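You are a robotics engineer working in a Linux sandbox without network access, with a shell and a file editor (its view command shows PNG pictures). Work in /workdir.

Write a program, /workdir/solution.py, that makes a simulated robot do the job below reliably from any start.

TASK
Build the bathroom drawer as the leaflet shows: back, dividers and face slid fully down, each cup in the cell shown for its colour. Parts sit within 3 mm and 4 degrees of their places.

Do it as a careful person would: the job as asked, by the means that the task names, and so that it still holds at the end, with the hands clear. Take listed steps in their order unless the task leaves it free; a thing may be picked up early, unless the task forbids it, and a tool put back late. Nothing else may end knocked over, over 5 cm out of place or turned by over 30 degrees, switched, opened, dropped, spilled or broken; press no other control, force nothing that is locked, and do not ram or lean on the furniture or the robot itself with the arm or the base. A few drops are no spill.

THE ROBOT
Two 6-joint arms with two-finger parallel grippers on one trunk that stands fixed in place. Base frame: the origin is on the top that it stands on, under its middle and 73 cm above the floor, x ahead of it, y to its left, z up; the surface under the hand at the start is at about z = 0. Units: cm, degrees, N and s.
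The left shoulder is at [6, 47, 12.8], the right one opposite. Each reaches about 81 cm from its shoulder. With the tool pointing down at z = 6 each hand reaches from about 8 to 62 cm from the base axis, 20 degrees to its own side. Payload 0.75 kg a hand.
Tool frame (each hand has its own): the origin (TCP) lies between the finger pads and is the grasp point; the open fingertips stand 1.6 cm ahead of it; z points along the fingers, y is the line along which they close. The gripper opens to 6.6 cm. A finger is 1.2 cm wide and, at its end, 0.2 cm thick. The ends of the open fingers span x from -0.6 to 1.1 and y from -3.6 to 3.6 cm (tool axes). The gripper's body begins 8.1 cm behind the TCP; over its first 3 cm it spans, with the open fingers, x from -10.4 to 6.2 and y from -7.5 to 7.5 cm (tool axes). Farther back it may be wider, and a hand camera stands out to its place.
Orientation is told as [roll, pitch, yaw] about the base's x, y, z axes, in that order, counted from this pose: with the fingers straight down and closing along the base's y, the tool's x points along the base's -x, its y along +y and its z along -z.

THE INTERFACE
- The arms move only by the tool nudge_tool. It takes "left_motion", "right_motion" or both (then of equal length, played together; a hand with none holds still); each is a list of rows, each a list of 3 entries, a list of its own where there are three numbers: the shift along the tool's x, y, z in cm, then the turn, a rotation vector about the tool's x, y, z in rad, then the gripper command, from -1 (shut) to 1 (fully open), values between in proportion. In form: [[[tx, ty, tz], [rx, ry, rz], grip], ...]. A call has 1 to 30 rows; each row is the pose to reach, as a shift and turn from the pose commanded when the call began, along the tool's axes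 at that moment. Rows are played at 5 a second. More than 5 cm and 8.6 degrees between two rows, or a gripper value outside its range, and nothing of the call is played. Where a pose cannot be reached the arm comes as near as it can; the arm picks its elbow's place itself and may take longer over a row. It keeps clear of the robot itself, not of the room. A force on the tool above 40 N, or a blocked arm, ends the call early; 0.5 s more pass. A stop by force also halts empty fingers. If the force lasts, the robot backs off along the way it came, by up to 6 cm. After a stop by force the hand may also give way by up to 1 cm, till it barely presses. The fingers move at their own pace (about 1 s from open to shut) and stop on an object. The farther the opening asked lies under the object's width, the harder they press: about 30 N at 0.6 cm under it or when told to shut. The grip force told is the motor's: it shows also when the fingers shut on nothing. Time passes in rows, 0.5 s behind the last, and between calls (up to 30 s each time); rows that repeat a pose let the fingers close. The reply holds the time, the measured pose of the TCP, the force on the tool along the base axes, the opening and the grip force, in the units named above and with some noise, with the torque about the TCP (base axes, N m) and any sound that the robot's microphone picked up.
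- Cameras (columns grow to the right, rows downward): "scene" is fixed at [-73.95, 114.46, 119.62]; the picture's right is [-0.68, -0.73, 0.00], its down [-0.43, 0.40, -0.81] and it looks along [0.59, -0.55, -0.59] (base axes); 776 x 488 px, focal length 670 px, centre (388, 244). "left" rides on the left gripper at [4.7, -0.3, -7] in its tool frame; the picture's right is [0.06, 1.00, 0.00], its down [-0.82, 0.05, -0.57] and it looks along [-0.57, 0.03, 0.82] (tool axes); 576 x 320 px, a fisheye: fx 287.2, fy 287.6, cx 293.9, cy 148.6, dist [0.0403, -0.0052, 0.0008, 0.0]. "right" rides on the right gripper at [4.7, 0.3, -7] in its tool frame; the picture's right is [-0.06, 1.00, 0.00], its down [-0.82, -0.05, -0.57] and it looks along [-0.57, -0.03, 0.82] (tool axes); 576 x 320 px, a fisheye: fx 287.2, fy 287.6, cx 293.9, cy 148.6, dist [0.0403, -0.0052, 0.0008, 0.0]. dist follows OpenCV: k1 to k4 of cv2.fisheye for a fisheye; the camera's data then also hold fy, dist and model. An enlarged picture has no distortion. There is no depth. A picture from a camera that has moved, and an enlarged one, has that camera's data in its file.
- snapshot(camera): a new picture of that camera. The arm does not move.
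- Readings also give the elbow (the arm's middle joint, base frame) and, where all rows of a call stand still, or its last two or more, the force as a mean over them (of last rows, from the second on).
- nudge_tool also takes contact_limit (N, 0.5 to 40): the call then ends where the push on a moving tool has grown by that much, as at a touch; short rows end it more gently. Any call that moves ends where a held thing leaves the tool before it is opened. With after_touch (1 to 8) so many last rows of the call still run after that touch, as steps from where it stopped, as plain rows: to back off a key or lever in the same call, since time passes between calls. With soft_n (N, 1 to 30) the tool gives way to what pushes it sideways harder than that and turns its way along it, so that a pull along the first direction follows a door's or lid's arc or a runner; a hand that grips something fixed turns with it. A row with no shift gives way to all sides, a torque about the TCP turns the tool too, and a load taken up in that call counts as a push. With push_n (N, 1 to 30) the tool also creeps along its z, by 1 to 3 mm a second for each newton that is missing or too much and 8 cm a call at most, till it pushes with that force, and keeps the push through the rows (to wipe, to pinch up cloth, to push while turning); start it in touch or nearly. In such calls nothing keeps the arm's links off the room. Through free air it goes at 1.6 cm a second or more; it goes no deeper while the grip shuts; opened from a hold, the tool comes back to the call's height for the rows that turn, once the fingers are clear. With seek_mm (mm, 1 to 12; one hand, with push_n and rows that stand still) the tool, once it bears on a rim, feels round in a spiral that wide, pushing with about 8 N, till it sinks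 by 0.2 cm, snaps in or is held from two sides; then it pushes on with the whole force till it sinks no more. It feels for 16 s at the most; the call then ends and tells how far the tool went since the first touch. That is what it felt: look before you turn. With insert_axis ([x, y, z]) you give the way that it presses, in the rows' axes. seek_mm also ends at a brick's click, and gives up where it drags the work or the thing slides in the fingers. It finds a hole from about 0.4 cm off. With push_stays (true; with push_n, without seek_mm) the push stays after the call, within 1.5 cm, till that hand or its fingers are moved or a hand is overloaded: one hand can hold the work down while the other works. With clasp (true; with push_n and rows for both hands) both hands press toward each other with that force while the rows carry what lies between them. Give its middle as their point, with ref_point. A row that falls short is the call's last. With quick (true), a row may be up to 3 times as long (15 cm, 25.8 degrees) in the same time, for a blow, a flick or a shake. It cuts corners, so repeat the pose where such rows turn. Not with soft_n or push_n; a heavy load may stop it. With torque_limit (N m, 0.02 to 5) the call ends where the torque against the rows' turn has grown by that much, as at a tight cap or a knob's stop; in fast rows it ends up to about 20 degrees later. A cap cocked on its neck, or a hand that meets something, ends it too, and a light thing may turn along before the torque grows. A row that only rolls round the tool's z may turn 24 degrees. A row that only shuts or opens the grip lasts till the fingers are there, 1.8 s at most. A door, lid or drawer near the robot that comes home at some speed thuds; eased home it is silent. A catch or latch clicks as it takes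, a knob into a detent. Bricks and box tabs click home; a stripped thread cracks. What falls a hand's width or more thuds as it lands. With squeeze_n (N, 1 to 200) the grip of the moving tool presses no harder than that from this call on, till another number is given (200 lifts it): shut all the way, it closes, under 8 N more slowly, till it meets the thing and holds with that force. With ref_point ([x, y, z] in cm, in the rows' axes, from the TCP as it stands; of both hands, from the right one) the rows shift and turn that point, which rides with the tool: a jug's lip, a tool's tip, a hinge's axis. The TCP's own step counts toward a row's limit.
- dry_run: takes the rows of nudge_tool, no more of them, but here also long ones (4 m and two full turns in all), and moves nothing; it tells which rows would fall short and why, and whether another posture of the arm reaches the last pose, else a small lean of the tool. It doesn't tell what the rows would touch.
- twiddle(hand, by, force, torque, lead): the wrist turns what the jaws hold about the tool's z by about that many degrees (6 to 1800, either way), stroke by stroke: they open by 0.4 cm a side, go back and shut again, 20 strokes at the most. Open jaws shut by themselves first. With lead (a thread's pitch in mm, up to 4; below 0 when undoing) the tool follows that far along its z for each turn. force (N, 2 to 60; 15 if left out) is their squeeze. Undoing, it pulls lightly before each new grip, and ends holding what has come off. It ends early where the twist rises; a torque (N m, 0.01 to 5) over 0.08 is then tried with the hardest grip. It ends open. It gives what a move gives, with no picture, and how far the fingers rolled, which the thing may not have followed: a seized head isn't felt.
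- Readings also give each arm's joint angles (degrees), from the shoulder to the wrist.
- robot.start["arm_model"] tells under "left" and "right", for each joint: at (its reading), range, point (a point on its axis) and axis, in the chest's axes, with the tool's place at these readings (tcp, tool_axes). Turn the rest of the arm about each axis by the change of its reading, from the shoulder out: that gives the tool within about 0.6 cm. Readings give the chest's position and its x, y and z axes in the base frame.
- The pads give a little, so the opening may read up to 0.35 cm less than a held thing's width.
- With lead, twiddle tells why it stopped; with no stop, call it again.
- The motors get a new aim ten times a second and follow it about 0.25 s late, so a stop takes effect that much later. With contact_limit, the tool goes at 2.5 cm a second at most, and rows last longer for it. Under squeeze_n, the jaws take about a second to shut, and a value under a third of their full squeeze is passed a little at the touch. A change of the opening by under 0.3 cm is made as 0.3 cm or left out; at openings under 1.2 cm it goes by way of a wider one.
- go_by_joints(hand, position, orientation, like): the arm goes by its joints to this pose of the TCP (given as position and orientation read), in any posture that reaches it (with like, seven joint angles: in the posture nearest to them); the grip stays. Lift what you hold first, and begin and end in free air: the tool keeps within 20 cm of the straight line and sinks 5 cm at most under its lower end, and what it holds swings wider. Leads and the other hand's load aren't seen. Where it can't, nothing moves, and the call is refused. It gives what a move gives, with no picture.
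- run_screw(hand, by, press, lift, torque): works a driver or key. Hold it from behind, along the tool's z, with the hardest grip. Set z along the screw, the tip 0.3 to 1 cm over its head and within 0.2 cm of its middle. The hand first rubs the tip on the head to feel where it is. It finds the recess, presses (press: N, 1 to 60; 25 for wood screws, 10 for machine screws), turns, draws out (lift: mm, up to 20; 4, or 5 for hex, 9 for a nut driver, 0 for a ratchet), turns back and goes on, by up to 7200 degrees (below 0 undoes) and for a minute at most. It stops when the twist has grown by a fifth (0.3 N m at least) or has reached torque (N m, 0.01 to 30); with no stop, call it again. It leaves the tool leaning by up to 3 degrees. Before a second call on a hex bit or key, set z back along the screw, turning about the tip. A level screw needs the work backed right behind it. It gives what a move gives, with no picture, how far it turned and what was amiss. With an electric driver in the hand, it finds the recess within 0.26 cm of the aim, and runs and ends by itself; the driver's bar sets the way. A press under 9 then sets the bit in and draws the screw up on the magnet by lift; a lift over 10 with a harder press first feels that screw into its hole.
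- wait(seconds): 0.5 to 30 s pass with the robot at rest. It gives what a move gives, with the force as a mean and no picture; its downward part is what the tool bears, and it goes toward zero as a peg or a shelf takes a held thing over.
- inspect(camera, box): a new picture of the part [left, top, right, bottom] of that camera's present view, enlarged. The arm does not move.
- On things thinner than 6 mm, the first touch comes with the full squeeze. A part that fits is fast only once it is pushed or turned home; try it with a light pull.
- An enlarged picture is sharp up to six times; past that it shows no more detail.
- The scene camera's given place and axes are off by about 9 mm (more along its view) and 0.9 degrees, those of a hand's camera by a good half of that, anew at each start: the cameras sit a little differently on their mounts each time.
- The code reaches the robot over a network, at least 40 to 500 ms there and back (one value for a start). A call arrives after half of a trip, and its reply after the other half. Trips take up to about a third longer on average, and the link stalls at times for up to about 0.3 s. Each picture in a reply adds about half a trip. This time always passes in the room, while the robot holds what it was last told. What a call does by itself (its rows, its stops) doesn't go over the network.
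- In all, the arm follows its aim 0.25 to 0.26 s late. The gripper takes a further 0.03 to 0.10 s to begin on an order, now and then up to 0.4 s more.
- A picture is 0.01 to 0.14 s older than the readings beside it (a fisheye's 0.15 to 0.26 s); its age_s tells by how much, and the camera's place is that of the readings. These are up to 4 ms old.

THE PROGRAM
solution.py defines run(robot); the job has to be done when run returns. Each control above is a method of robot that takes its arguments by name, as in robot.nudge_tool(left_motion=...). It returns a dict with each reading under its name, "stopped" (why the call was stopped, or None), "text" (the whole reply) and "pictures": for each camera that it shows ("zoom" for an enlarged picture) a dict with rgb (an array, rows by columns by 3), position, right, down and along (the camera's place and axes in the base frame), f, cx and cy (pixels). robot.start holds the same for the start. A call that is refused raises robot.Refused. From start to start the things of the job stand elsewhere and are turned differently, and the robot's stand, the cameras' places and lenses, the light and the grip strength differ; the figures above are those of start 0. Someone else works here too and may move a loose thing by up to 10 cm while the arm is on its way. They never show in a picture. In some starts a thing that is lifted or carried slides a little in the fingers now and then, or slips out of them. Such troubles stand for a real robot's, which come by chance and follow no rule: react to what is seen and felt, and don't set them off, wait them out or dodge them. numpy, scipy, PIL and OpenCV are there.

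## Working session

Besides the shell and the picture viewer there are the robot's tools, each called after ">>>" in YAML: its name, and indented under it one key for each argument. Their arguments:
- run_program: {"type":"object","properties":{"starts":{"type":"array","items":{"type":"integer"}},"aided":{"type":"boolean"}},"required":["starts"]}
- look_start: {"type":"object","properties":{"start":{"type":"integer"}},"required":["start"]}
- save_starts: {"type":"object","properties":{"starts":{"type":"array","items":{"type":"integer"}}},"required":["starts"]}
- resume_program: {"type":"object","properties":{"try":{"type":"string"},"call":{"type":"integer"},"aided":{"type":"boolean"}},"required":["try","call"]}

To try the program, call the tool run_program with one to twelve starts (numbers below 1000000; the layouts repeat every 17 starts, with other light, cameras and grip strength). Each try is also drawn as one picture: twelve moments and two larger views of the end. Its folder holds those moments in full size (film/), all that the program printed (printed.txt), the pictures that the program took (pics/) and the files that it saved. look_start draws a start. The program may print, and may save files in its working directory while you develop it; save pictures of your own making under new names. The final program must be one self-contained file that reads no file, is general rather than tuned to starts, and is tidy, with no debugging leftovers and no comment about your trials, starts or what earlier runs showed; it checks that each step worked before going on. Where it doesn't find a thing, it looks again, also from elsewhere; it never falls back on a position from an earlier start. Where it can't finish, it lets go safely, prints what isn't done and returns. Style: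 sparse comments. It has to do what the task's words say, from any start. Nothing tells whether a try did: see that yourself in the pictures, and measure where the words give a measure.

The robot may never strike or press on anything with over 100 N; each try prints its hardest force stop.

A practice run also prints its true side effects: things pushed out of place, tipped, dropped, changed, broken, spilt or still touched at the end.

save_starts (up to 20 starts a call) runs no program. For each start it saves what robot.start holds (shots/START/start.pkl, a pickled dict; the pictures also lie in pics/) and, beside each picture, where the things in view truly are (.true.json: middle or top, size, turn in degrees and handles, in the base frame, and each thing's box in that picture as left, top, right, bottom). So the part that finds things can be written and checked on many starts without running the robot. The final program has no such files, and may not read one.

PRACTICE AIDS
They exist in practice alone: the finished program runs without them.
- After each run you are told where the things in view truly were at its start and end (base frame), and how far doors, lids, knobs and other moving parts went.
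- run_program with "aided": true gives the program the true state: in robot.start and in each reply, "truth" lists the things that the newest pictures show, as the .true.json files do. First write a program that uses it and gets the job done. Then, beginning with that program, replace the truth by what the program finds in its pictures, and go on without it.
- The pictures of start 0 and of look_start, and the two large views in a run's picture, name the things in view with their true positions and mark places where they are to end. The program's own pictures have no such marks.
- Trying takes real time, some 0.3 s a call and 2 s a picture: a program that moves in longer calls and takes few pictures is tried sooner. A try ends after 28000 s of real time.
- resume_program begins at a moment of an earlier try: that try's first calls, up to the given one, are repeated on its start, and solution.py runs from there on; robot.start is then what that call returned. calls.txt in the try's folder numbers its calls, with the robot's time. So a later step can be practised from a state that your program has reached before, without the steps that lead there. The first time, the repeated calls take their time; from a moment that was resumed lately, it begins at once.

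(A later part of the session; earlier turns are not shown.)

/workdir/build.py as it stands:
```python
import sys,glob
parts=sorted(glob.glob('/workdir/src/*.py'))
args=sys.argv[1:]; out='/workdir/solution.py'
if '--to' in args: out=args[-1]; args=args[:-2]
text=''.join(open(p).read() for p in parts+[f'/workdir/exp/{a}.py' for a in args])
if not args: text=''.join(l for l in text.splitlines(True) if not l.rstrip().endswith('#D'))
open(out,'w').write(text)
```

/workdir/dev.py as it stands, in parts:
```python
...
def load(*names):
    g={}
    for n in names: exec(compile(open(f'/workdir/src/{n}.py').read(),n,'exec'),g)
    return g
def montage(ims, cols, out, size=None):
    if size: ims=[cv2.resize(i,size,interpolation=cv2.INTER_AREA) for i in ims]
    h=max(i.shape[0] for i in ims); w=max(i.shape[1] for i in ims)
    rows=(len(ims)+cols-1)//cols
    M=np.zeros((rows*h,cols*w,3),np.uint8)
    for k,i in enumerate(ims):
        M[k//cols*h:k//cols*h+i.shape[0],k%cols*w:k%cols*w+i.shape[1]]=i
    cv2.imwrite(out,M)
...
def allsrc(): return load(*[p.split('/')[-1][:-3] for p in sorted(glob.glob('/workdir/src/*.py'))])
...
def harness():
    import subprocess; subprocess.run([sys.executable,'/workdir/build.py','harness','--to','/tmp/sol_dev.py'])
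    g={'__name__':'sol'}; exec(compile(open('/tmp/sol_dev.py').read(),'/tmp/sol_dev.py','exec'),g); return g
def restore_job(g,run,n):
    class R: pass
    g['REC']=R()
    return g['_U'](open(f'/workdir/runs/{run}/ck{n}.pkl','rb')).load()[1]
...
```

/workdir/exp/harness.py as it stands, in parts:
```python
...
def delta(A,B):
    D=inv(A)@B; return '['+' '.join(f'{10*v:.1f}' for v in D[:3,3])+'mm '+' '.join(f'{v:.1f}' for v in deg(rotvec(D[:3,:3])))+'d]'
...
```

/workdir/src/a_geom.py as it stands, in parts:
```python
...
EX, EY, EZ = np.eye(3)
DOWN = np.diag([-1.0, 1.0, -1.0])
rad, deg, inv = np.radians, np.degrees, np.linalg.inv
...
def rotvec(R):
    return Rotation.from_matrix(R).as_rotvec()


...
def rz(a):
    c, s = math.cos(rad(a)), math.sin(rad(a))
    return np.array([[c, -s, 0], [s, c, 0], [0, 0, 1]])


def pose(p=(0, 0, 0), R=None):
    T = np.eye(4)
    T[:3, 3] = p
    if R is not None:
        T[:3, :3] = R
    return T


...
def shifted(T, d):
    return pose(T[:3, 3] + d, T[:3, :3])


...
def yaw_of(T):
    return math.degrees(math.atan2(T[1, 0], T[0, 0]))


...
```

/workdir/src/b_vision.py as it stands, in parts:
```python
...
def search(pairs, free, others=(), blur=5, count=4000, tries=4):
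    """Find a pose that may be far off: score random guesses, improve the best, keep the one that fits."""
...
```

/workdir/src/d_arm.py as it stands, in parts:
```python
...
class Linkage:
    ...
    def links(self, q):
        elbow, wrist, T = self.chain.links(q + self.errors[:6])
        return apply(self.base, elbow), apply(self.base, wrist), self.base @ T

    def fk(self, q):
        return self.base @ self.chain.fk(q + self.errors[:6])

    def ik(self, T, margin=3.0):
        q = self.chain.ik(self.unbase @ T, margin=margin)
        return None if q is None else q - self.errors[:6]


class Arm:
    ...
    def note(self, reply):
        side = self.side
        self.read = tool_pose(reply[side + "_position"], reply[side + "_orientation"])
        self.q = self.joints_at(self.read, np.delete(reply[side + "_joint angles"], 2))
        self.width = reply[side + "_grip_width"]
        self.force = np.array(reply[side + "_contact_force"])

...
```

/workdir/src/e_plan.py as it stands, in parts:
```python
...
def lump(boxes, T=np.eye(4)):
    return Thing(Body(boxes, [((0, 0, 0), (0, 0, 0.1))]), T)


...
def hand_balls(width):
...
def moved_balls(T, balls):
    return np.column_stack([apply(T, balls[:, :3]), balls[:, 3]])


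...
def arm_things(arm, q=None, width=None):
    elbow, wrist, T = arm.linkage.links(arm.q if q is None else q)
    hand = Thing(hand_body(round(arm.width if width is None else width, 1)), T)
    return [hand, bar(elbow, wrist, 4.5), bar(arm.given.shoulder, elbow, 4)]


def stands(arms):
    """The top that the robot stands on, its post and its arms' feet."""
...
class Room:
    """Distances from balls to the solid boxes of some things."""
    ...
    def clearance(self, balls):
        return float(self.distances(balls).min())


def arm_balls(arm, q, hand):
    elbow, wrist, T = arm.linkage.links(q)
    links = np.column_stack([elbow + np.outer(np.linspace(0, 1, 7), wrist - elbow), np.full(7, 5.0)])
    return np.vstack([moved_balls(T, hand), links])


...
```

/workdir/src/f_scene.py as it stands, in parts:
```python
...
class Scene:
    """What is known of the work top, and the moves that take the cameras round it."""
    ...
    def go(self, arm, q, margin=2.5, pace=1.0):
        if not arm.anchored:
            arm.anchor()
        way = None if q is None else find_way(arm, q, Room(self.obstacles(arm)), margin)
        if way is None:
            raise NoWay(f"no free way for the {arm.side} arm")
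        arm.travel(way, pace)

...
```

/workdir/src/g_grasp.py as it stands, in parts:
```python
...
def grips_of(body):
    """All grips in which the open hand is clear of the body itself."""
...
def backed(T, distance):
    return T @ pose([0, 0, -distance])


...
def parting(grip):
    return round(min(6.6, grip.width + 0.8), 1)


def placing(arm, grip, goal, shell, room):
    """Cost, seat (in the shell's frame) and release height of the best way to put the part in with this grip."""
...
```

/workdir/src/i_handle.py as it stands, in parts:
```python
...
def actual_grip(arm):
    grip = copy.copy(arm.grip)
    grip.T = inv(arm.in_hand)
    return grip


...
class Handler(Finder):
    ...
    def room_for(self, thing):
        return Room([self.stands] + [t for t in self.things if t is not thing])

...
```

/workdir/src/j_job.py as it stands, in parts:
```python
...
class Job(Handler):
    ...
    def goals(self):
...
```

```bash
cd /workdir && cat exp/t4.py | head -60; cat > /tmp/q.py <<'E'
import pickle,numpy as np
np.set_printoptions(precision=1,suppress=True,linewidth=200)
start,log,X=pickle.load(open('/workdir/runs/016_start12/rec.pkl','rb'))
for n in range(519,545):
    name,kw,r=log[n]
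    if name=='nudge_tool':
        k=[k for k in kw if k.endswith('motion')][0]
        print(n+1,name,k,len(kw[k]),r.get('left_position'),r.get('left_joint angles'),r.get('left_contact_force'),r['stopped'])
        t=r['text']; 
        if 'short' in t or 'reach' in t or 'clear' in t: print('    ',t[:600].replace('\n',' | '))
    else: print(n+1,name)
E
python /tmp/q.py
```

```text
import sys; sys.path[:0]=['/workdir']
from dev import *
g=allsrc(); globals().update({k:v for k,v in g.items() if not k.startswith('__')})
FA=pickle.load(open('exp/faces.pkl','rb'))
def layout(st):
    class R: start=pickle.load(open(f'shots/{st}/start.pkl','rb'))
    s=Scene(R); s.unseen=[]
    tr=json.load(open(f'shots/{st}/pics/000_scene.true.json'))['things']
    b=[o for o in tr if 'board' in o['name']]; b=b[0] if b else dict(centre=[31.5,4],yaw=-90)
    s.board=Thing(BOARD,pose([*b['centre'][:2],0],rz(b['yaw']+90)),'board')
    s.things=[s.board]+[Thing(body,s.board.T@pose([x,y,1.2]),n) for n,body,(x,y) in RACKS]
    if st in FA: s.things[-1].T=s.board.T@FA[st]
    for o in tr:
        c=np.array(o['centre'])
        if 'shell' in o['name']: s.shell=Thing(SHELL,pose([c[0],c[1],1.2],rz(o['yaw']))@pose([0,-10.05,0]),'shell'); s.things.append(s.shell)
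        if 'leaflet' in o['name']: s.things.append(Thing(LEAFLET,pose([47.27,c[1],.33],ry(-60)@rz(-90)),'leaflet'))
        if 'cup' in o['name']:
            R=rz(o['yaw'])@ry(o['tilt'] if o['tilt']>45 else 0); s.things.append(Thing(CUP,pose(c-R@CUP.middle,R),'cup'))
    return s
def desc(arm,g,body):
    d=g.T[:3,2]; return f"{arm.side[0]}({g.T[0,3]:.0f},{g.T[2,3]:.0f};{deg(np.arccos(-d[2])):.0f})"
if __name__=='__main__':
  print({k:len(grips_of(b)) for k,b in dict(L=LONG,S=SHORT,B=BACK,F=FACE,C=CUP).items()})
  for st in [int(a) for a in sys.argv[1:]] or range(17):
    s=layout(st); t0=time.time()
    goals=[Goal('B',BACK,(0,19.2,.6),(0,180),6.4)]+[Goal('L',LONG,(0,y,.6),(0,180),6.4) for y in LONG_ROWS]+[Goal('S',SHORT,(x,9.975,.6),(90,270),6.4) for x in (-6.05,0,6.05)]
    goals+=[Goal('C',CUP,cell_middle(*c),(0,90,180,270),6.4) for c in((0,0),(3,2),(0,2),(3,0))]+[Goal('F',FACE,(0,0,0),(0,),7)]
    done=[]; line=f'{st}:'
    for goal in goals:
        thing=[t for t in s.things if t.body is goal.body and t not in done][0]
        room=Room([s.stands]+[t for t in s.things if t is not thing])
        P={(a,gr):picking(a,gr,thing,room) for a in s.arms for gr in grips_of(goal.body)}
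        Q={(a,gr):placing(a,gr,goal,s.shell,room)[0] for a in s.arms for gr in grips_of(goal.body)}
        k=min(P,key=lambda k:P[k]+Q[k]); c=P[k]+Q[k]; txt=desc(*k,goal.body)
        if c>4:
            c2,steps=best_chain(goal.body,[(v,*k) for k,v in P.items() if v<99],[(v,*k) for k,v in Q.items() if v<99],room)
            if steps and c2<c: c=c2; txt='>'.join(desc(a,gr,goal.body) for a,gr,_ in steps)
        if c>99: txt=f'NONE(p{min(P.values()):.0f},q{min(Q.values()):.0f})'
        line+=f' {goal.name}{c:.0f}'+(':'+txt if c>2.5 else '')
        thing.T=s.shell.T@goal.poses[0]; done.append(thing)
    print(line,f'{time.time()-t0:.0f}s')
520 nudge_tool right_motion 15 [24.65, 2.4, 12.85] [67.4, 25.7, 0.0, 72.9, -0.3, 80.6, -18.1] [-0.4, -0.1, -0.9] None
521 nudge_tool left_motion 19 [23.77, 43.75, 7.98] [-10.9, 1.4, 0.0, 130.8, 19.1, 87.7, -100.3] [2.8, 0.5, -0.4] None
522 wait
523 inspect
524 nudge_tool left_motion 12 [21.16, 46.61, 5.65] [-36.5, 11.3, 0.0, 138.4, 27.8, 87.9, -156.2] [1.0, 0.2, 1.7] None
     clock: 1324.3 | left_position: [21.16, 46.61, 5.65] | left_orientation: [-14.8, -60.4, -94.5] | left_contact_force: [1.0, 0.2, 1.7] | left_moment: [0.02, 0.06, 0.01] | left_grip_width: 5.99 | left_gripper_force: 0.0 | left_joint angles: [-36.5, 11.3, 0.0, 138.4, 27.8, 87.9, -156.2] | left_elbow: [15.41, 53.89, 41.1] | left hand out of reach, approached as far as the arm can: row 11 (row 11: the arm would meet the robot's body; short by 0.3 cm and 6.0 degrees) | right_position: [19.97, -38.37, 30.09] | right_orientation: [-0.8, 1.0, 33.9] | right_contact_force: [0.1, -0.3, 1.7] | right_moment: [0.04, -0.02, 0.03] | right_
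525 wait
526 go_by_joints
527 nudge_tool left_motion 9 [23.14, 42.07, 10.69] [-0.6, -14.0, 0.0, 133.7, 14.9, 83.4, -111.4] [0.1, 0.8, -1.6] None
528 wait
529 inspect
530 nudge_tool left_motion 10 [20.93, 45.79, 7.14] [-30.5, -2.8, 0.0, 141.5, 25.7, 83.9, -149.7] [0.7, 0.2, 1.0] None
     clock: 1334.2 | left_position: [20.93, 45.79, 7.14] | left_orientation: [-8.4, -47.3, -102.7] | left_contact_force: [0.7, 0.2, 1.0] | left_moment: [0.07, -0.01, 0.01] | left_grip_width: 5.99 | left_gripper_force: 0.1 | left_joint angles: [-30.5, -2.8, 0.0, 141.5, 25.7, 83.9, -149.7] | left_elbow: [9.89, 49.32, 43.1] | left hand out of reach, approached as far as the arm can: row 9 (row 9: the arm would meet the robot's body; short by 0.6 cm and 6.0 degrees) | right_position: [19.95, -38.39, 30.06] | right_orientation: [-0.8, 1.1, 33.9] | right_contact_force: [1.2, 0.8, 0.6] | right_moment: [0.04, -0.06, 0.04] | right_gri
531 wait
532 go_by_joints
533 nudge_tool left_motion 11 [26.08, 37.96, 8.22] [17.3, 11.6, 0.0, 116.3, 7.7, 95.7, -128.0] [-1.5, 0.8, -0.4] None
534 wait
535 inspect
536 nudge_tool left_motion 12 [20.86, 45.89, 6.8] [-32.9, -0.1, 0.0, 141.6, 26.9, 84.5, -155.5] [2.2, 1.1, -0.5] None
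     clock: 1345.3 | left_position: [20.86, 45.89, 6.8] | left_orientation: [-4.1, -51.1, -106.5] | left_contact_force: [2.2, 1.1, -0.5] | left_moment: [-0.01, 0.08, -0.04] | left_grip_width: 5.99 | left_gripper_force: 0.0 | left_joint angles: [-32.9, -0.1, 0.0, 141.6, 26.9, 84.5, -155.5] | left_elbow: [11.0, 50.21, 42.81] | left hand out of reach, approached as far as the arm can: row 12 (row 12: the arm would meet the robot's body; short by 0.2 cm and 3.0 degrees) | right_position: [19.94, -38.38, 30.03] | right_orientation: [-0.8, 1.1, 33.8] | right_contact_force: [0.7, 0.3, -0.3] | right_moment: [-0.01, 0.01, 0.04] | righ
537 nudge_tool left_motion 2 [20.88, 45.9, 6.82] [-32.9, -0.3, 0.0, 141.7, 27.0, 84.4, -155.5] [1.6, 1.7, -0.6] None
538 wait
539 inspect
540 nudge_tool left_motion 5 [20.82, 45.83, 6.73] [-32.9, -0.3, 0.0, 141.9, 27.1, 84.1, -155.6] [1.9, 0.9, -1.1] None
     clock: 1348.9 | left_position: [20.82, 45.83, 6.73] | left_orientation: [-3.9, -50.9, -106.4] | left_contact_force: [1.9, 0.9, -1.1] | left_moment: [0.02, 0.03, -0.06] | left_grip_width: 6.61 | left_gripper_force: 0.1 | left_joint angles: [-32.9, -0.3, 0.0, 141.9, 27.1, 84.1, -155.6] | left_elbow: [10.9, 50.1, 42.78] | left hand out of reach, approached as far as the arm can: row 1 (row 1: the arm would meet the robot's body; short by 0.6 cm and 1.0 degrees) | right_position: [19.94, -38.39, 30.02] | right_orientation: [-0.8, 1.1, 33.8] | right_contact_force: [0.8, 0.2, 0.3] | right_moment: [0.0, 0.01, 0.04] | right_grip
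541 nudge_tool left_motion 15 [20.82, 45.82, 6.73] [-32.9, -0.3, 0.0, 142.0, 27.1, 84.1, -155.6] [1.5, 1.9, -0.8] None
     clock: 1349.7 | left_position: [20.82, 45.82, 6.73] | left_orientation: [-3.9, -50.9, -106.4] | left_contact_force: [1.5, 1.9, -0.8] | left_moment: [-0.03, 0.08, -0.02] | left_grip_width: 6.61 | left_gripper_force: 0.0 | left_joint angles: [-32.9, -0.3, 0.0, 142.0, 27.1, 84.1, -155.6] | left_elbow: [10.9, 50.1, 42.78] | left hand out of reach, approached as far as the arm can: row 1 (row 1: the arm would meet the robot's body; short by 0.9 cm and 2.0 degrees) | right_position: [19.94, -38.39, 30.02] | right_orientation: [-0.8, 1.1, 33.8] | right_contact_force: [0.6, -0.3, 0.0] | right_moment: [0.02, 0.03, 0.05] | right_g
542 wait
543 go_by_joints
544 nudge_tool left_motion 10 [20.87, 45.87, 6.65] [-32.9, -0.3, 0.0, 142.0, 27.1, 83.8, -155.6] [2.5, 0.9, -0.4] None
     clock: 1353.3 | left_position: [20.87, 45.87, 6.65] | left_orientation: [-3.7, -50.6, -106.4] | left_contact_force: [2.5, 0.9, -0.4] | left_moment: [-0.03, 0.07, -0.01] | left_grip_width: 6.61 | left_gripper_force: 0.1 | left_joint angles: [-32.9, -0.3, 0.0, 142.0, 27.1, 83.8, -155.6] | left_elbow: [10.9, 50.1, 42.78] | left hand out of reach, approached as far as the arm can: row 1 (row 1: the arm would meet the robot's body; short by 0.3 cm and 2.0 degrees) | right_position: [19.93, -38.39, 30.02] | right_orientation: [-0.8, 1.1, 33.8] | right_contact_force: [-0.4, -0.1, -0.2] | right_moment: [0.0, 0.01, 0.02] | right_
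545 wait
```

```bash
cd /workdir && cat > /tmp/q.py <<'E'
import sys; sys.path[:0]=['/workdir']
from dev import *
import re
g=allsrc(); globals().update({k:v for k,v in g.items() if not k.startswith('__')})
for f in sorted(glob.glob('runs/01[2-6]*/rec.pkl')):
    start,log,X=pickle.load(open(f,'rb'))
    class R: pass
    R.start=pickle.load(open('shots/0/start.pkl','rb')); s=Scene(R)
    body=Room([lump(s.stands.body.solid[1:])]); mins=[]
    for n,(name,kw,r) in enumerate(log):
        if name!='nudge_tool' or not isinstance(r,dict): continue
        side=[k for k in kw if k.endswith('motion')][0][:-7]; arm=getattr(s,side)
        for a in s.arms: a.note(r)
        hb=moved_balls(arm.tool,hand_balls(round(arm.width,1)))
        c=body.clearance(hb); up=Room(arm_things(arm)[2:]).clearance(hb); oth=Room(arm_things(arm.other)).clearance(arm_balls(arm,arm.q,hand_balls(round(arm.width,1))))
        fore=Room(arm_things(arm)[1:2]).clearance(hb[[i for i in range(len(hb)) if abs(hand_balls(round(arm.width,1))[i][3]-3.6)>.2 and abs(hand_balls(round(arm.width,1))[i][3]-3.6)<5]])
        m=re.search(r'out of reach[^|\n]*',r['text'])
        if m: print(f.split('/')[1],n+1,side,f'body {c:.1f} upper {up:.1f} other {oth:.1f}',arm.q.round(0),m.group(0)[48:170])
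        else: mins.append((c,up,oth))
    print(f.split('/')[1],'ok minima',np.min(mins,0).round(1))
E
python /tmp/q.py | cut -c1-230
```

```text
012_start9 ok minima [12.9 12.7  3.9]
013_start9 ok minima [10.1 15.2  7.1]
014_start2 ok minima [3.8 8.5 0.8]
014_start9 ok minima [0.2 4.1 5.2]
015_start12 ok minima [5.4 6.1 2.1]
015_start15 ok minima [-0.8  9.9  0.1]
015_start16 ok minima [4.3 5.2 6.7]
015_start4 ok minima [4.4 6.5 1.7]
015_start8 ok minima [4.1 8.  2.3]
015_start9 ok minima [0.8 5.8 3.7]
016_start12 524 left body 3.6 upper 7.1 other 79.3 [ -36.   11.  138.   28.   88. -156.] row 11 (row 11: the arm would meet the robot's body; short by 0.3 cm and 6.0 degrees)
016_start12 530 left body 3.9 upper 6.0 other 75.0 [ -30.   -3.  141.   26.   84. -150.] row 9 (row 9: the arm would meet the robot's body; short by 0.6 cm and 6.0 degrees)
016_start12 536 left body 3.8 upper 6.0 other 75.8 [ -33.   -0.  142.   27.   85. -156.] row 12 (row 12: the arm would meet the robot's body; short by 0.2 cm and 3.0 degrees)
016_start12 540 left body 3.4 upper 5.8 other 75.8 [ -33.   -0.  142.   27.   84. -156.] row 1 (row 1: the arm would meet the robot's body; short by 0.6 cm and 1.0 degrees)
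016_start12 541 left body 3.4 upper 5.8 other 75.8 [ -33.   -0.  142.   27.   84. -156.] row 1 (row 1: the arm would meet the robot's body; short by 0.9 cm and 2.0 degrees)
016_start12 544 left body 3.5 upper 5.8 other 75.8 [ -33.   -0.  142.   27.   84. -156.] row 1 (row 1: the arm would meet the robot's body; short by 0.3 cm and 2.0 degrees)
016_start12 547 left body 3.5 upper 5.8 other 75.8 [ -33.   -0.  142.   27.   84. -156.] row 1 (row 1: the arm would meet the robot's body; short by 1.0 cm and 2.0 degrees)
016_start12 553 left body 3.4 upper 5.6 other 73.2 [ -21.  -10.  143.   24.   81. -145.] row 6 (row 6: the arm would meet the robot's body; short by 0.7 cm and 5.0 degrees)
016_start12 559 left body 3.8 upper 6.0 other 74.4 [ -25.   -4.  142.   24.   82. -151.] row 9 (row 9: the arm would meet the robot's body; short by 0.6 cm and 7.0 degrees)
016_start12 562 left body 3.8 upper 6.0 other 74.6 [ -25.   -3.  142.   24.   82. -150.] row 2 (row 2: the arm would meet the robot's body; short by 0.1 cm and 5.0 degrees)
016_start12 568 left body 4.3 upper 7.0 other 77.9 [ -29.   11.  137.   25.   88. -138.] row 19 (row 19: the arm would meet the robot's body; short by 0.2 cm and 3.0 degrees)
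016_start12 ok minima [3.  5.8 3. ]
016_start15 ok minima [ 0.7  7.6 -1.4]
016_start8 ok minima [6.4 7.5 2.4]
016_start9 ok minima [1.2 4.7 1.2]
```

```bash
cd /workdir && cat > /tmp/q.py <<'E'
import sys; sys.path[:0]=['/workdir']
from dev import *
import re
g=allsrc(); globals().update({k:v for k,v in g.items() if not k.startswith('__')})
rows=[]
for f in sorted(glob.glob('runs/01[2-6]*/rec.pkl')):
    start,log,X=pickle.load(open(f,'rb'))
    class R: pass
    R.start=pickle.load(open('shots/0/start.pkl','rb')); s=Scene(R)
    for n,(name,kw,r) in enumerate(log):
        if name!='nudge_tool' or not isinstance(r,dict): continue
        side=[k for k in kw if k.endswith('motion')][0][:-7]; arm=getattr(s,side)
        for a in s.arms: a.note(r)
        e,w,T=arm.given.links(arm.q)
        rows.append((np.linalg.norm(w-arm.given.shoulder),'out of reach' in r['text'],*arm.q,*(w-arm.given.shoulder)))
rows=np.array(sorted(rows)); 
print(rows[rows[:,1]==1].round(1)); ok=rows[rows[:,1]==0]; _,i=np.unique(ok[:,0].round(0),return_index=True); print(ok[i[:10]].round(1))
print(s.left.given.limits, s.left.given.upper, s.left.given.fore, s.left.given.hand, s.left.given.crank)
E
python /tmp/q.py | cut -c1-230
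```

```text
[[  24.9    1.   -21.    -9.5  142.6   23.5   80.6 -145.2   21.3    8.2   10.1]
 [  25.2    1.   -33.    -0.3  142.    27.1   83.8 -155.5   20.5   13.3    6.5]
 [  25.2    1.   -33.    -0.3  142.    27.1   83.8 -155.5   20.5   13.3    6.5]
 [  25.3    1.   -32.9   -0.3  141.9   27.1   84.1 -155.5   20.5   13.3    6.5]
 [  25.3    1.   -32.9   -0.3  141.9   27.1   84.2 -155.5   20.5   13.3    6.5]
 [  25.4    1.   -25.1   -3.3  141.8   24.4   81.8 -149.6   21.8   10.2    7.8]
 [  25.4    1.   -24.7   -3.8  141.8   24.4   81.9 -151.3   21.8   10.1    8.1]
 [  25.4    1.   -32.9   -0.1  141.6   27.    84.5 -155.5   20.6   13.3    6.5]
 [  25.5    1.   -30.4   -2.8  141.4   25.7   84.  -149.6   21.    12.3    7.7]
 [  26.9    1.   -36.5   11.2  138.5   27.9   87.9 -156.1   21.6   15.9    2.4]
 [  27.7    1.   -29.1   10.7  136.9   24.7   88.2 -138.2   24.    13.4    3. ]]
[[  17.4    0.    58.3  -51.   157.9   72.1   31.1    9.5    4.8    7.8   14.8]
 [  20.7    0.    65.6  -31.1  151.2  -47.3   47.7  -90.1    6.4   14.2   13.7]
 [  21.5    0.    41.3    5.2  149.6  148.    67.8  122.9   16.1  -14.1    2.2]
 [  22.6    0.   -14.7  -64.8  147.5   25.9   76.9  -44.6    5.    -1.3   22. ]
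 [  23.8    0.    44.1    7.9  145.   151.1   65.4  124.3   17.   -16.5    2.2]
 [  24.6    0.   -53.   -36.8  143.4   34.2   93.2 -154.3    9.3  -12.4   19. ]
 [  25.5    0.    35.6  -37.9  141.4   -3.2   77.5  -11.6   12.6   -9.    20.3]
 [  26.6    0.    47.4   11.4  139.1  154.1   62.3  124.2   18.   -19.5    2.1]
 [  27.6    0.    73.5  -44.8  137.1  -19.9   58.2 -125.9    3.7   12.5   24.3]
 [  28.5    0.   -43.7  -17.7  135.1   75.5   75.3  115.4   16.8   16.    16.6]]
[[-175.  175.]
 [-104.   70.]
 [   2.  178.]
 [-175.  175.]
 [-105.  126.]
 [-175.  175.]] 30.58800745390258 30.00272654276608 19.973655148720276 11.21815900917582
```

```bash
cd /workdir && cat > /tmp/q.py <<'E'
import sys; sys.path[:0]=['/workdir']
from dev import *
import re
g=allsrc(); globals().update({k:v for k,v in g.items() if not k.startswith('__')})
rows=[]
for f in sorted(glob.glob('runs/01[2-6]*/rec.pkl')):
    start,log,X=pickle.load(open(f,'rb'))
    class R: pass
    R.start=pickle.load(open('shots/0/start.pkl','rb')); s=Scene(R)
    for n,(name,kw,r) in enumerate(log):
        if name!='nudge_tool' or not isinstance(r,dict): continue
        side=[k for k in kw if k.endswith('motion')][0][:-7]; arm=getattr(s,side)
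        for a in s.arms: a.note(r)
        e,w,T=arm.given.links(arm.q); hb0=hand_balls(round(arm.width,1)); hb=moved_balls(T,hb0)
        d=hb[:,:3]-arm.given.shoulder; d[:,2]=np.maximum(d[:,2],0); dist=np.linalg.norm(d,axis=1)-hb[:,3]; k=dist.argmin()
        fb=np.column_stack([e+np.outer(np.linspace(0,1,7),w-e),np.full(7,4.0)])
        rows.append((dist[k],'out of reach' in r['text'],*arm.q,*hb0[k,:3],*(hb[k,:3]-arm.given.shoulder)))
rows=np.array(sorted(rows)); 
print(rows[rows[:,1]==1].round(1)); ok=rows[rows[:,1]==0]; _,i=np.unique((ok[:,0]*2).round(0),return_index=True); print(ok[i[:12]].round(1))
E
python /tmp/q.py | cut -c1-230
```

```text
[[  10.3    1.   -21.    -9.5  142.6   23.5   80.6 -145.2   -1.2   -4.6   -3.7   11.5    0.3   -1.3]
 [  10.3    1.   -32.9   -0.3  141.9   27.1   84.1 -155.5   -1.2   -4.6   -3.7   11.3    2.2   -2.6]
 [  10.3    1.   -32.9   -0.3  141.9   27.1   84.2 -155.5   -1.2   -4.6   -3.7   11.3    2.3   -2.6]
 [  10.3    1.   -33.    -0.3  142.    27.1   83.8 -155.5   -1.2   -4.6   -3.7   11.4    2.3   -2.7]
 [  10.3    1.   -33.    -0.3  142.    27.1   83.8 -155.5   -1.2   -4.6   -3.7   11.4    2.3   -2.7]
 [  10.4    1.   -25.1   -3.3  141.8   24.4   81.8 -149.6   -1.2   -4.6   -3.7   11.7    1.2   -2.3]
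 [  10.4    1.   -24.7   -3.8  141.8   24.4   81.9 -151.3   -1.2   -4.6   -3.7   11.7    1.3   -2.3]
 [  10.6    1.   -32.9   -0.1  141.6   27.    84.5 -155.5   -1.2   -4.3   -3.7   11.7    2.2   -2.5]
 [  10.7    1.   -30.4   -2.8  141.4   25.7   84.  -149.6   -1.2   -4.3   -3.7   11.8    1.8   -1.9]
 [  11.     1.   -29.1   10.7  136.9   24.7   88.2 -138.2    0.8   -3.5    1.1   11.3   -0.5   -7. ]
 [  11.3    1.   -36.5   11.2  138.5   27.9   87.9 -156.1   -0.8   -3.8   -1.5   12.     1.6   -5.3]]
[[   8.9    0.    35.2  -32.   150.9   -2.8   62.7  -12.6    5.    -0.6   -7.6    8.9   -4.8    2. ]
 [   9.6    0.   -14.7  -64.8  147.5   25.9   76.9  -44.6    5.     0.6   -7.6    6.2    1.3    9. ]
 [  10.     0.    34.8  -36.   146.2   -2.7   71.3  -12.7    5.    -0.6   -7.6    8.9   -4.7    5.3]
 [  10.4    0.   -32.9   -0.3  141.6   27.    84.4 -155.5   -1.2   -4.6   -3.7   11.4    2.3   -2.5]
 [  11.2    0.    -0.9  -45.3  141.5   11.5   83.7  -19.5    5.     0.6   -7.6    8.1   -0.3    9.6]
 [  11.6    0.    35.6  -37.9  141.5   -3.2   77.5  -11.7    5.    -0.6   -7.6    8.9   -4.9    8.1]
 [  11.8    0.    65.5  -31.   151.2  -47.    47.6  -90.6   -9.3    1.1  -12.7    3.9   13.1    2.2]
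 [  12.3    0.    50.8  -14.8  141.6  -18.7   68.9  131.5   -1.3    6.1   -9.4    9.4  -10.1    3.5]
 [  13.     0.    19.7  -55.9  138.4   10.6   72.6   90.    -1.2   -4.6   -3.7    9.6    5.5    9. ]
 [  13.3    0.    53.5  -17.   137.   -17.1   76.5  131.2   -1.2    4.6   -3.7   10.8   -9.7    1.1]
 [  13.8    0.    -0.6  -13.9  133.6   15.    83.4 -111.4    0.    -4.    -2.5   14.4   -3.     1.3]
 [  14.4    0.    55.5  -18.6  132.7  -15.9   82.3  130.9   -1.2    4.3   -3.7   10.8  -10.8    3.7]]
```

```bash
cd /workdir && cat > exp/dry.py <<'E'

def run(robot):
    import pickle
    s=Scene(robot); arm=s.left; s.unseen=[]
    rng=np.random.default_rng(0); out=[]
    s.go(arm, arm.linkage.ik(pose([30,42,22],DOWN)),1)
    T0=arm.given.fk(arm.aim)
    while len(out)<500:
        q=np.array([rng.uniform(-40,80),rng.uniform(-50,50),rng.uniform(95,160),rng.uniform(-110,110),rng.uniform(20,120),rng.uniform(-170,170)])
        e,w,T=arm.given.links(q); hb=moved_balls(T,hand_balls(6.6))
        c=Room([lump(s.stands.body.solid[1:])]).clearance(hb)
        if c>7 or c<-1 or (hb[:,2]-hb[:,3]).min()<0: continue
        n=24; rows=[]
        for k in range(1,n+1):
            D=inv(T0)@arm.given.fk(arm.aim+(q-arm.aim)*k/n); rows.append([D[:3,3].tolist(),rotvec(D[:3,:3]).tolist(),1])
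        try: r=robot.dry_run(left_motion=rows); out.append((arm.aim.copy(),q,r['text']))
        except robot.Refused as e: out.append((arm.aim.copy(),q,'REFUSED'+str(e)))
    pickle.dump(out,open('dry.pkl','wb'))
E
python build.py dry
```

```text
(no output)
```

>>> run_program:
  starts: [12]

```text
start 12: the program ran to its end; ended at 52 s after 502 calls; force stops 0; side effects: none; picture: runs/017_start12/film.png
truly, at the start (base frame, cm): drawer shell middle [25.4, -6.7, 4.7], turned -86.0 degrees; drawer back middle [31.3, -34.3, 4.4], turned 0.0 degrees; long divider middle [31.3, -25.5, 3.5], turned 0.0 degrees; long divider middle [31.3, -29.8, 3.5], turned 0.0 degrees; short divider middle [33.3, 13.5, 3.5], turned 0.0 degrees; short divider middle [33.3, 17.5, 3.5], turned 0.0 degrees; short divider middle [33.4, 21.5, 3.5], turned 0.0 degrees; square cup middle [18.3, 38.6, 2.5], turned 73.0 degrees; square cup middle [17.9, 19.2, 4.3], turned -114.0 degrees; square cup middle [34.8, 26.5, 4.3], turned -17.0 degrees; square cup middle [27.6, 29.0, 4.3], turned -90.0 degrees; bathroom drawer face middle [31.3, -40.7, 6.0], turned 0.0 degrees; drawer kit board middle [31.3, -5.5, 1.4], turned -90.0 degrees; leaflet middle [56.8, 32.0, 13.3], turned -90.0 degrees
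truly, at the end (base frame, cm): drawer shell middle [25.4, -6.7, 4.7], turned -86.0 degrees; drawer back middle [31.3, -34.3, 4.4], turned 0.0 degrees; long divider middle [31.3, -25.5, 3.5], turned 0.0 degrees; long divider middle [31.3, -29.8, 3.5], turned 0.0 degrees; short divider middle [33.3, 13.5, 3.5], turned 0.0 degrees; short divider middle [33.3, 17.5, 3.5], turned 0.0 degrees; short divider middle [33.4, 21.5, 3.5], turned 0.0 degrees; square cup middle [18.3, 38.6, 2.5], turned 73.0 degrees; square cup middle [17.9, 19.2, 4.3], turned -114.0 degrees; square cup middle [34.8, 26.5, 4.3], turned -17.0 degrees; square cup middle [27.6, 29.0, 4.3], turned -90.0 degrees; bathroom drawer face middle [31.3, -40.7, 6.0], turned 0.0 degrees; leaflet middle [56.8, 32.0, 13.3], turned -90.0 degrees
```

```bash
cd /workdir && cat > /tmp/q.py <<'E'
import sys; sys.path[:0]=['/workdir']
from dev import *
import re, collections
out=pickle.load(open('runs/017_start12/dry.pkl','rb'))
print(collections.Counter(re.sub(r'[\d.]+','N',t)[:200] for _,_,t in out).most_common(6))
for _,q,t in out[:40]:
    if 'body' in t: print(q.round(0),t[:500]); break
E
python /tmp/q.py | cut -c1-1500
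```

```text
[('every row is in reach', 388), ('left hand would fall short: row N, N, N (row N: joint N at its end (N is at the shoulder); short by N cm and N degrees; another posture of the arm reaches the last pose)', 10), ('left hand would fall short: row N (row N: joint N at its end (N is at the shoulder); short by N cm and N degrees; another posture of the arm reaches the last pose)', 8), ("left hand would fall short: row N, N, N, N (row N: the arm would meet the robot's body; short by N cm and N degrees; no clear posture reaches the last pose from here)", 7), ('left hand would fall short: row N, N, N, N, N (row N: joint N at its end (N is at the shoulder); short by N cm and N degrees; another posture of the arm reaches the last pose)', 7), ('left hand would fall short: row N, N (row N: joint N at its end (N is at the shoulder); short by N cm and N degrees; another posture of the arm reaches the last pose)', 6)]
[ -30.   33.  146.  -57.  108. -150.] left hand would fall short: row 24 (row 24: the arm would meet the robot's body; short by 0.4 cm and 5.0 degrees; no clear posture reaches the last pose from here; it does with the tool turned by [-6.0, -13.0, 4.0] degrees about the base axes)
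```

```bash
cd /workdir && cat > /tmp/q.py <<'E'
import sys; sys.path[:0]=['/workdir']
from dev import *
import re, collections
from scipy.optimize import minimize
g=allsrc(); globals().update({k:v for k,v in g.items() if not k.startswith('__')})
class R: pass
R.start=pickle.load(open('shots/0/start.pkl','rb')); s=Scene(R); arm=s.left
out=pickle.load(open('runs/017_start12/dry.pkl','rb'))
ok,bad=[],[]
for a,q,t in out:
    if t.startswith('every'): ok+= [q,a+(q-a)*23/24]
    elif "robot's body" in t:
        k=int(re.search(r'row (\d+)',t).group(1)); bad.append(a+(q-a)*k/24); ok.append(a+(q-a)*(k-1)/24)
bad+=[np.array(v) for v in ([-21,-9.5,143.6,23.5,80.6,-145.2],[-33,-.3,143,27.1,83.8,-155.5],[-36.5,11.2,139.5,27.9,87.9,-156.1],[-29.1,10.7,138,24.7,88.2,-138.2])]
print(len(ok),len(bad))
def feats(q):
    e,w,T=arm.given.links(q); sh=arm.given.shoulder
    P=w+np.outer(np.linspace(0,1,21),T[:3,3]-w)-sh
    d=P.copy(); d[:,2]=np.maximum(d[:,2],0); dist=np.linalg.norm(d,axis=1)
    F=e+np.outer(np.linspace(0,1,21),w-e)-sh
    U=np.outer(np.linspace(0,1,21),e-sh); du=np.linalg.norm(P[:,None]-U[None],axis=2).min()
    hb=moved_balls(T,hand_balls(6.6))
    return [dist.min(),dist.argmin(),du,Room([lump(s.stands.body.solid[1:])]).clearance(hb),*(T[:3,3]),*q]
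B=np.array([feats(q) for q in bad]); O=np.array([feats(q) for q in ok])
print(B[np.argsort(-B[:,0])][:25].round(1)); print(O[np.argsort(O[:,0])][:12].round(1))
pickle.dump((ok,bad),open('/tmp/okbad.pkl','wb'))
E
python /tmp/q.py | cut -c1-150
```

```text
841 69
[[  21.9    8.    19.7    3.3   23.1   65.1   15.2    1.3   16.1  146.2  -74.7  106.3  -89. ]
 [  18.5   11.    17.1    1.    21.3   60.8   14.    14.3   15.   149.9  -62.7  105.1 -125.1]
 [  18.3   12.    17.2    1.7    7.9   66.6   10.6  -29.9   33.3  146.2  -57.3  107.6 -150.1]
 [  17.7    7.    16.5    1.2   19.1   63.7   18.1    8.3   -7.2  154.5  -70.4  102.2  -67.7]
 [  17.6    4.    16.9    3.    29.6   45.7   12.3   57.1   -5.   156.4  -74.    83.5  -55.2]
 [  16.8   16.    14.6    2.8   -1.9   32.2   17.2   62.4   14.4  146.7   51.3  117.7   48.5]
 [  16.5   15.    15.1    3.1   12.    63.1   13.4  -12.    23.8  147.9  -50.8  110.6  115.5]
 [  16.1   12.    15.8    0.7   23.9   45.1   10.1   67.9   32.   150.5  -54.5  103.   155.3]
 [  16.    15.    15.3    3.    18.9   36.7   16.   -24.4  -14.4  149.4   49.   102.1  143.3]
 [  15.9   20.    16.4    5.1   16.1   34.7    7.8   68.    19.7  124.3  -14.2  104.5 -115.2]
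 [  15.8   20.    16.7    2.5   18.5   37.4    6.6   65.8  -13.3  144.8  -23.1   73.7  133. ]
 [  15.7   20.    18.1    2.6   14.1   60.5    3.7  -26.6    4.3  141.4  -25.8   76.4  126. ]
 [  15.7   15.    15.     1.8   -6.3   35.8   12.9   75.8   12.6  149.7   49.   103.9 -142.1]
 [  15.7   18.    16.2    2.3   21.2   51.1    7.9   37.5    6.4  145.9  -38.8   89.1  -12.1]
 [  15.4   15.    13.5    1.4   14.    60.5   17.2    1.3   13.4  150.2  -50.1  116.7 -143.1]
 [  15.2   20.    15.8    3.7   20.8   50.3    8.4   23.9   -6.5  141.6  -27.    85.6  -30.3]
 [  15.2    6.    14.6    0.5   13.7   65.9   16.    -2.   -13.9  160.   -69.2   95.2  -37. ]
 [  14.9   20.    14.     3.    11.7   60.7   11.3  -18.4   28.4  139.7  -37.4  112.1 -129. ]
 [  14.8   20.    15.     1.9   20.5   50.     9.2    6.5  -30.7  146.7  -14.    72.3   96.6]
 [  14.8   20.    16.     2.4    3.2   32.5    4.2   67.4  -12.   150.4   26.3   67.1  -85.9]
 [  14.7   20.    16.     3.6   15.3   58.5    6.6  -16.7    9.1  136.9  -24.6   90.6  113.1]
 [  14.7   20.    16.3    3.4   20.6   46.2    5.6  -36.5   11.2  139.5   27.9   87.9 -156.1]
 [  14.6   20.    16.2    3.8   17.    37.5    5.8   48.8    2.8  134.4   -6.    85.1 -101.7]
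 [  14.5   20.    15.5    3.    20.2   44.1    7.2  -21.    -9.5  143.6   23.5   80.6 -145.2]
 [  14.5   20.    16.5    3.2   12.    33.8    4.9   66.1   -6.3  140.4   -0.5   74.8   86.4]]
[[  6.2  20.    6.2  -0.6  11.6  44.6  13.8   1.6 -41.  145.5   6.5  99.8 121.1]
 [  6.4  20.    6.4  -1.   11.8  44.4  12.1  27.9 -15.9 143.   -1.3 101.8 -47.8]
 [  6.5  20.    6.5  -0.5  10.8  50.9  15.  -25.5 -37.9 142.4  -4.3 103.3 -37.9]
 [  6.6  20.    6.6  -0.6  10.5  42.8  15.   57.6 -32.9 141.7  -4.6 105.1 158.5]
 [  7.2  20.    7.2  -0.5  11.9  50.9  14.1 -22.3 -36.4 142.8  -4.   99.8  51.3]
 [  7.2  20.    7.2  -0.1  12.3  48.   16.  -19.8 -43.5 141.1   3.5 103.1 -80.2]
 [  7.3  20.    7.3  -0.6  11.   42.3  15.2  55.6 -32.4 140.5  -4.4 104.4 152.4]
 [  7.3  20.    7.2  -0.8   9.4  40.5  13.6  40.7  -6.8 139.8   8.2 109.   27.4]
 [  7.4  20.    7.3  -0.2  13.4  47.8  13.    6.8  -0.8 138.7  -5.1 109.7 -98.1]
 [  7.6  20.    7.6  -0.1  12.5  50.2  15.   -0.6 -26.3 140.7  -9.4 105.9 -77.8]
 [  7.7  20.    7.5  -0.2  13.2  49.4  13.7  -5.5  -5.4 138.2  -5.1 109.8  62.7]
 [  8.2  20.    8.2  -0.1  13.3  50.   15.1  -0.1 -26.2 139.5  -9.  105.2 -74.1]]
```

```bash
cd /workdir && cat > /tmp/q.py <<'E'
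import sys; sys.path[:0]=['/workdir']
from dev import *
g=allsrc(); globals().update({k:v for k,v in g.items() if not k.startswith('__')})
class R: pass
R.start=pickle.load(open('shots/0/start.pkl','rb')); s=Scene(R); arm=s.left
ok,bad=pickle.load(open('/tmp/okbad.pkl','rb'))
def f(q):
    e,w,T=arm.given.links(q); sh=arm.given.shoulder
    p=rz(-q[0]*arm.given.sign)@(T[:3,3]-sh)
    return [*p,*q]
B=np.array([f(q) for q in bad]); O=np.array([f(q) for q in ok])
ims=[]
for (i,j,ri,rj) in [(0,1,(-5,35),(-20,20)),(0,2,(-5,35),(-20,20)),(6,7,(-110,110),(0,130)),(6,5,(-110,110),(90,165))]:
    im=np.full((400,400,3),255,np.uint8)
    for X,c in ((O,(0,160,0)),(B,(0,0,255))):
        for r in X: cv2.circle(im,(int((r[i]-ri[0])/(ri[1]-ri[0])*400),int(400-(r[j]-rj[0])/(rj[1]-rj[0])*400)),2,c,-1)
    cv2.putText(im,f'{i}:{ri} {j}:{rj}',(5,15),0,.5,(0,0,0)); ims.append(im)
montage(ims,4,'/tmp/m.png')
E
python /tmp/q.py | cut -c1-150
```

```text
(no output)
```

View /tmp/m.png

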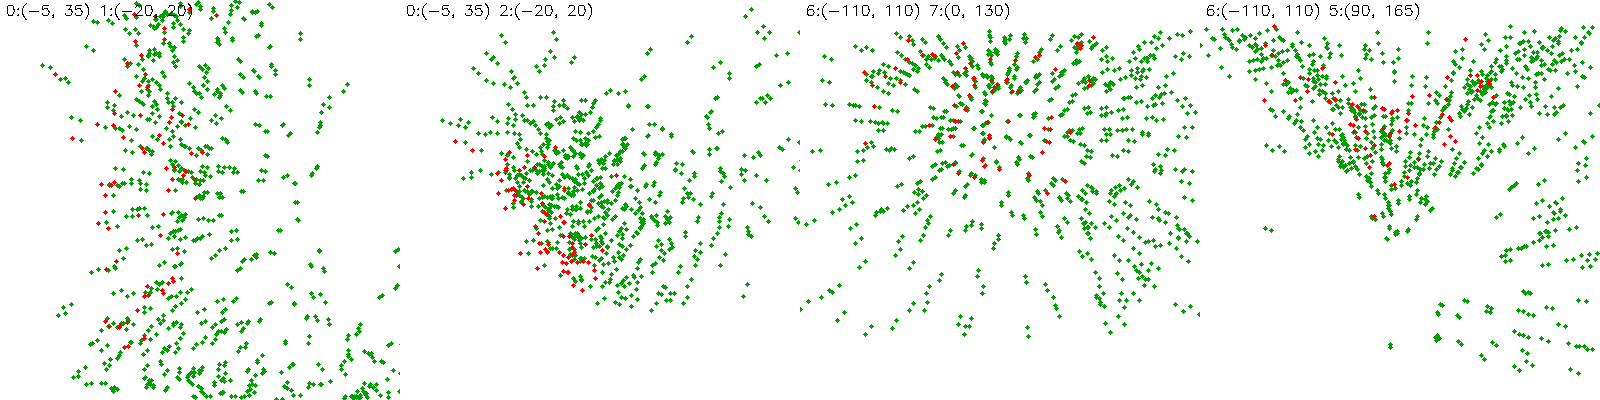

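```bash
cd /workdir && cat > /tmp/q.py <<'E'
import sys; sys.path[:0]=['/workdir']
from dev import *
g=harness(); globals().update({k:v for k,v in g.items() if not k.startswith('__')})
for run,n in (('016_start8',235),('016_start12',396)):
    job=restore_job(g,run,n); arm=[a for a in job.arms if a.held][0]; part=arm.held
    goal=[x for x in job.goals() if not any(t.goal and t.goal.key==x.key for t in job.things)][0]
    room=job.room_for(part); print(run,arm.side,goal.key,job.shell.middle,yaw_of(job.shell.T),delta(arm.grip.T,inv(arm.in_hand)))
    for grip in (arm.grip,actual_grip(arm)):
        for seat in goal.poses:
            T=job.shell.T@seat; low=T@grip.T
            poses=[backed(low,4),low,shifted(T,4*EZ)@grip.T,job.shell.T@shifted(seat,goal.hover)@grip.T]
            qs=[arm.linkage.ik(P,-30) for P in poses]
            print('  fingers',round(room.clearance(moved_balls(low,hand_balls(parting(grip)))),2),[None if q is None else (round(arm.linkage.chain.room(q),1),round(room.clearance(arm_balls(arm,q,hand_balls(parting(grip)))),2)) for q in qs],qs[1])
    holds=list(itertools.product(job.arms,grips_of(goal.body)))
    lasts=sorted([(placing(a,gr,goal,job.shell,room)[0],a.side,gr.T[:3,3].round(1).tolist(),gr.T[:3,2].round(2).tolist()) for a,gr in holds])
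    print([l for l in lasts if l[0]<99][:12])
E
python /tmp/q.py | cut -c1-900
```

```text
016_start8 left (0, 9.975, 0.6) [ 31.744 -10.198   4.701] 7.931401924100257 [-0.8 0.0 -0.2mm 0.0 0.0 0.0d]
  fingers 0.25 [None, None, None, None] None
  fingers 0.25 [None, None, None, None] None
  fingers 0.18 [None, None, None, None] None
  fingers 0.18 [None, None, None, None] None
[(0.0, 'right', [0.0, 0.0, 3.6], [0.0, 0.0, -1.0]), (0.0, 'right', [0.0, 0.0, 3.6], [0.0, 0.0, -1.0]), (0.31093009281158446, 'right', [0.0, 0.0, 3.6], [-0.21, 0.0, -0.98]), (0.31093009281158446, 'right', [0.0, 0.0, 3.6], [0.21, 0.0, -0.98]), (0.37091197538375853, 'right', [0.0, 0.0, 3.6], [-0.21, 0.0, -0.98]), (0.37091197538375853, 'right', [0.0, 0.0, 3.6], [0.21, 0.0, -0.98]), (0.9065807760238647, 'right', [-1.3, 0.0, 3.6], [-0.21, 0.0, -0.98]), (0.9065807760238647, 'right', [1.3, 0.0, 3.6], [0.21, 0.0, -0.98]), (1.0530394430160523, 'right', [-6.5, 0.0, 3.6], [-0.21, 0.0, -0.98]), (1.0530394430160523, 'right', [6.5, 0.0, 3.6], [0.21, 0.0, -0.98]), (1.0565332463264465, 'right', [-1.3, 0.0, 3.6], [-0.41, 0.0, -0.91]), (1.0565332463264465, 'right', [1.3, 0.0, 3.6], [0.41, 0.0, -0.91])]
016_start12 right (6.05, 9.975, 0.6) [25.518 -6.63   4.703] -86.16535352282585 [0.1 0.0 0.5mm 0.0 0.0 0.0d]
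  fingers 0.23 [None, None, None, None] None
  fingers 0.23 [None, None, None, None] None
  fingers 0.19 [None, None, None, None] None
  fingers 0.19 [None, None, None, None] None
[(0.0, 'right', [0.0, 0.0, 3.6], [0.0, 0.0, -1.0]), (0.0, 'right', [0.0, 0.0, 3.6], [0.0, 0.0, -1.0]), (0.31092985439300536, 'right', [0.0, 0.0, 3.6], [-0.21, 0.0, -0.98]), (0.31092985439300536, 'right', [0.0, 0.0, 3.6], [0.21, 0.0, -0.98]), (0.37091197538375853, 'right', [0.0, 0.0, 3.6], [-0.21, 0.0, -0.98]), (0.37091197538375853, 'right', [0.0, 0.0, 3.6], [0.21, 0.0, -0.98]), (0.9065788686752319, 'right', [-1.3, 0.0, 3.6], [-0.21, 0.0, -0.98]), (0.9065788686752319, 'right', [1.3, 0.0, 3.6], [0.21, 0.0, -0.98]), (1.0530393238067628, 'right', [-6.5, 0.0, 3.6], [-0.21, 0.0, -0.98]), (1.0530393238067628, 'right', [6.5, 0.0, 3.6], [0.21, 0.0, -0.98]), (1.0565332463264465, 'right', [-1.3, 0.0, 3.6], [-0.41, 0.0, -0.91]), (1.0565332463264465, 'right', [1.3, 0.0, 3.6], [0.41, 0.0, -0.91])]
```

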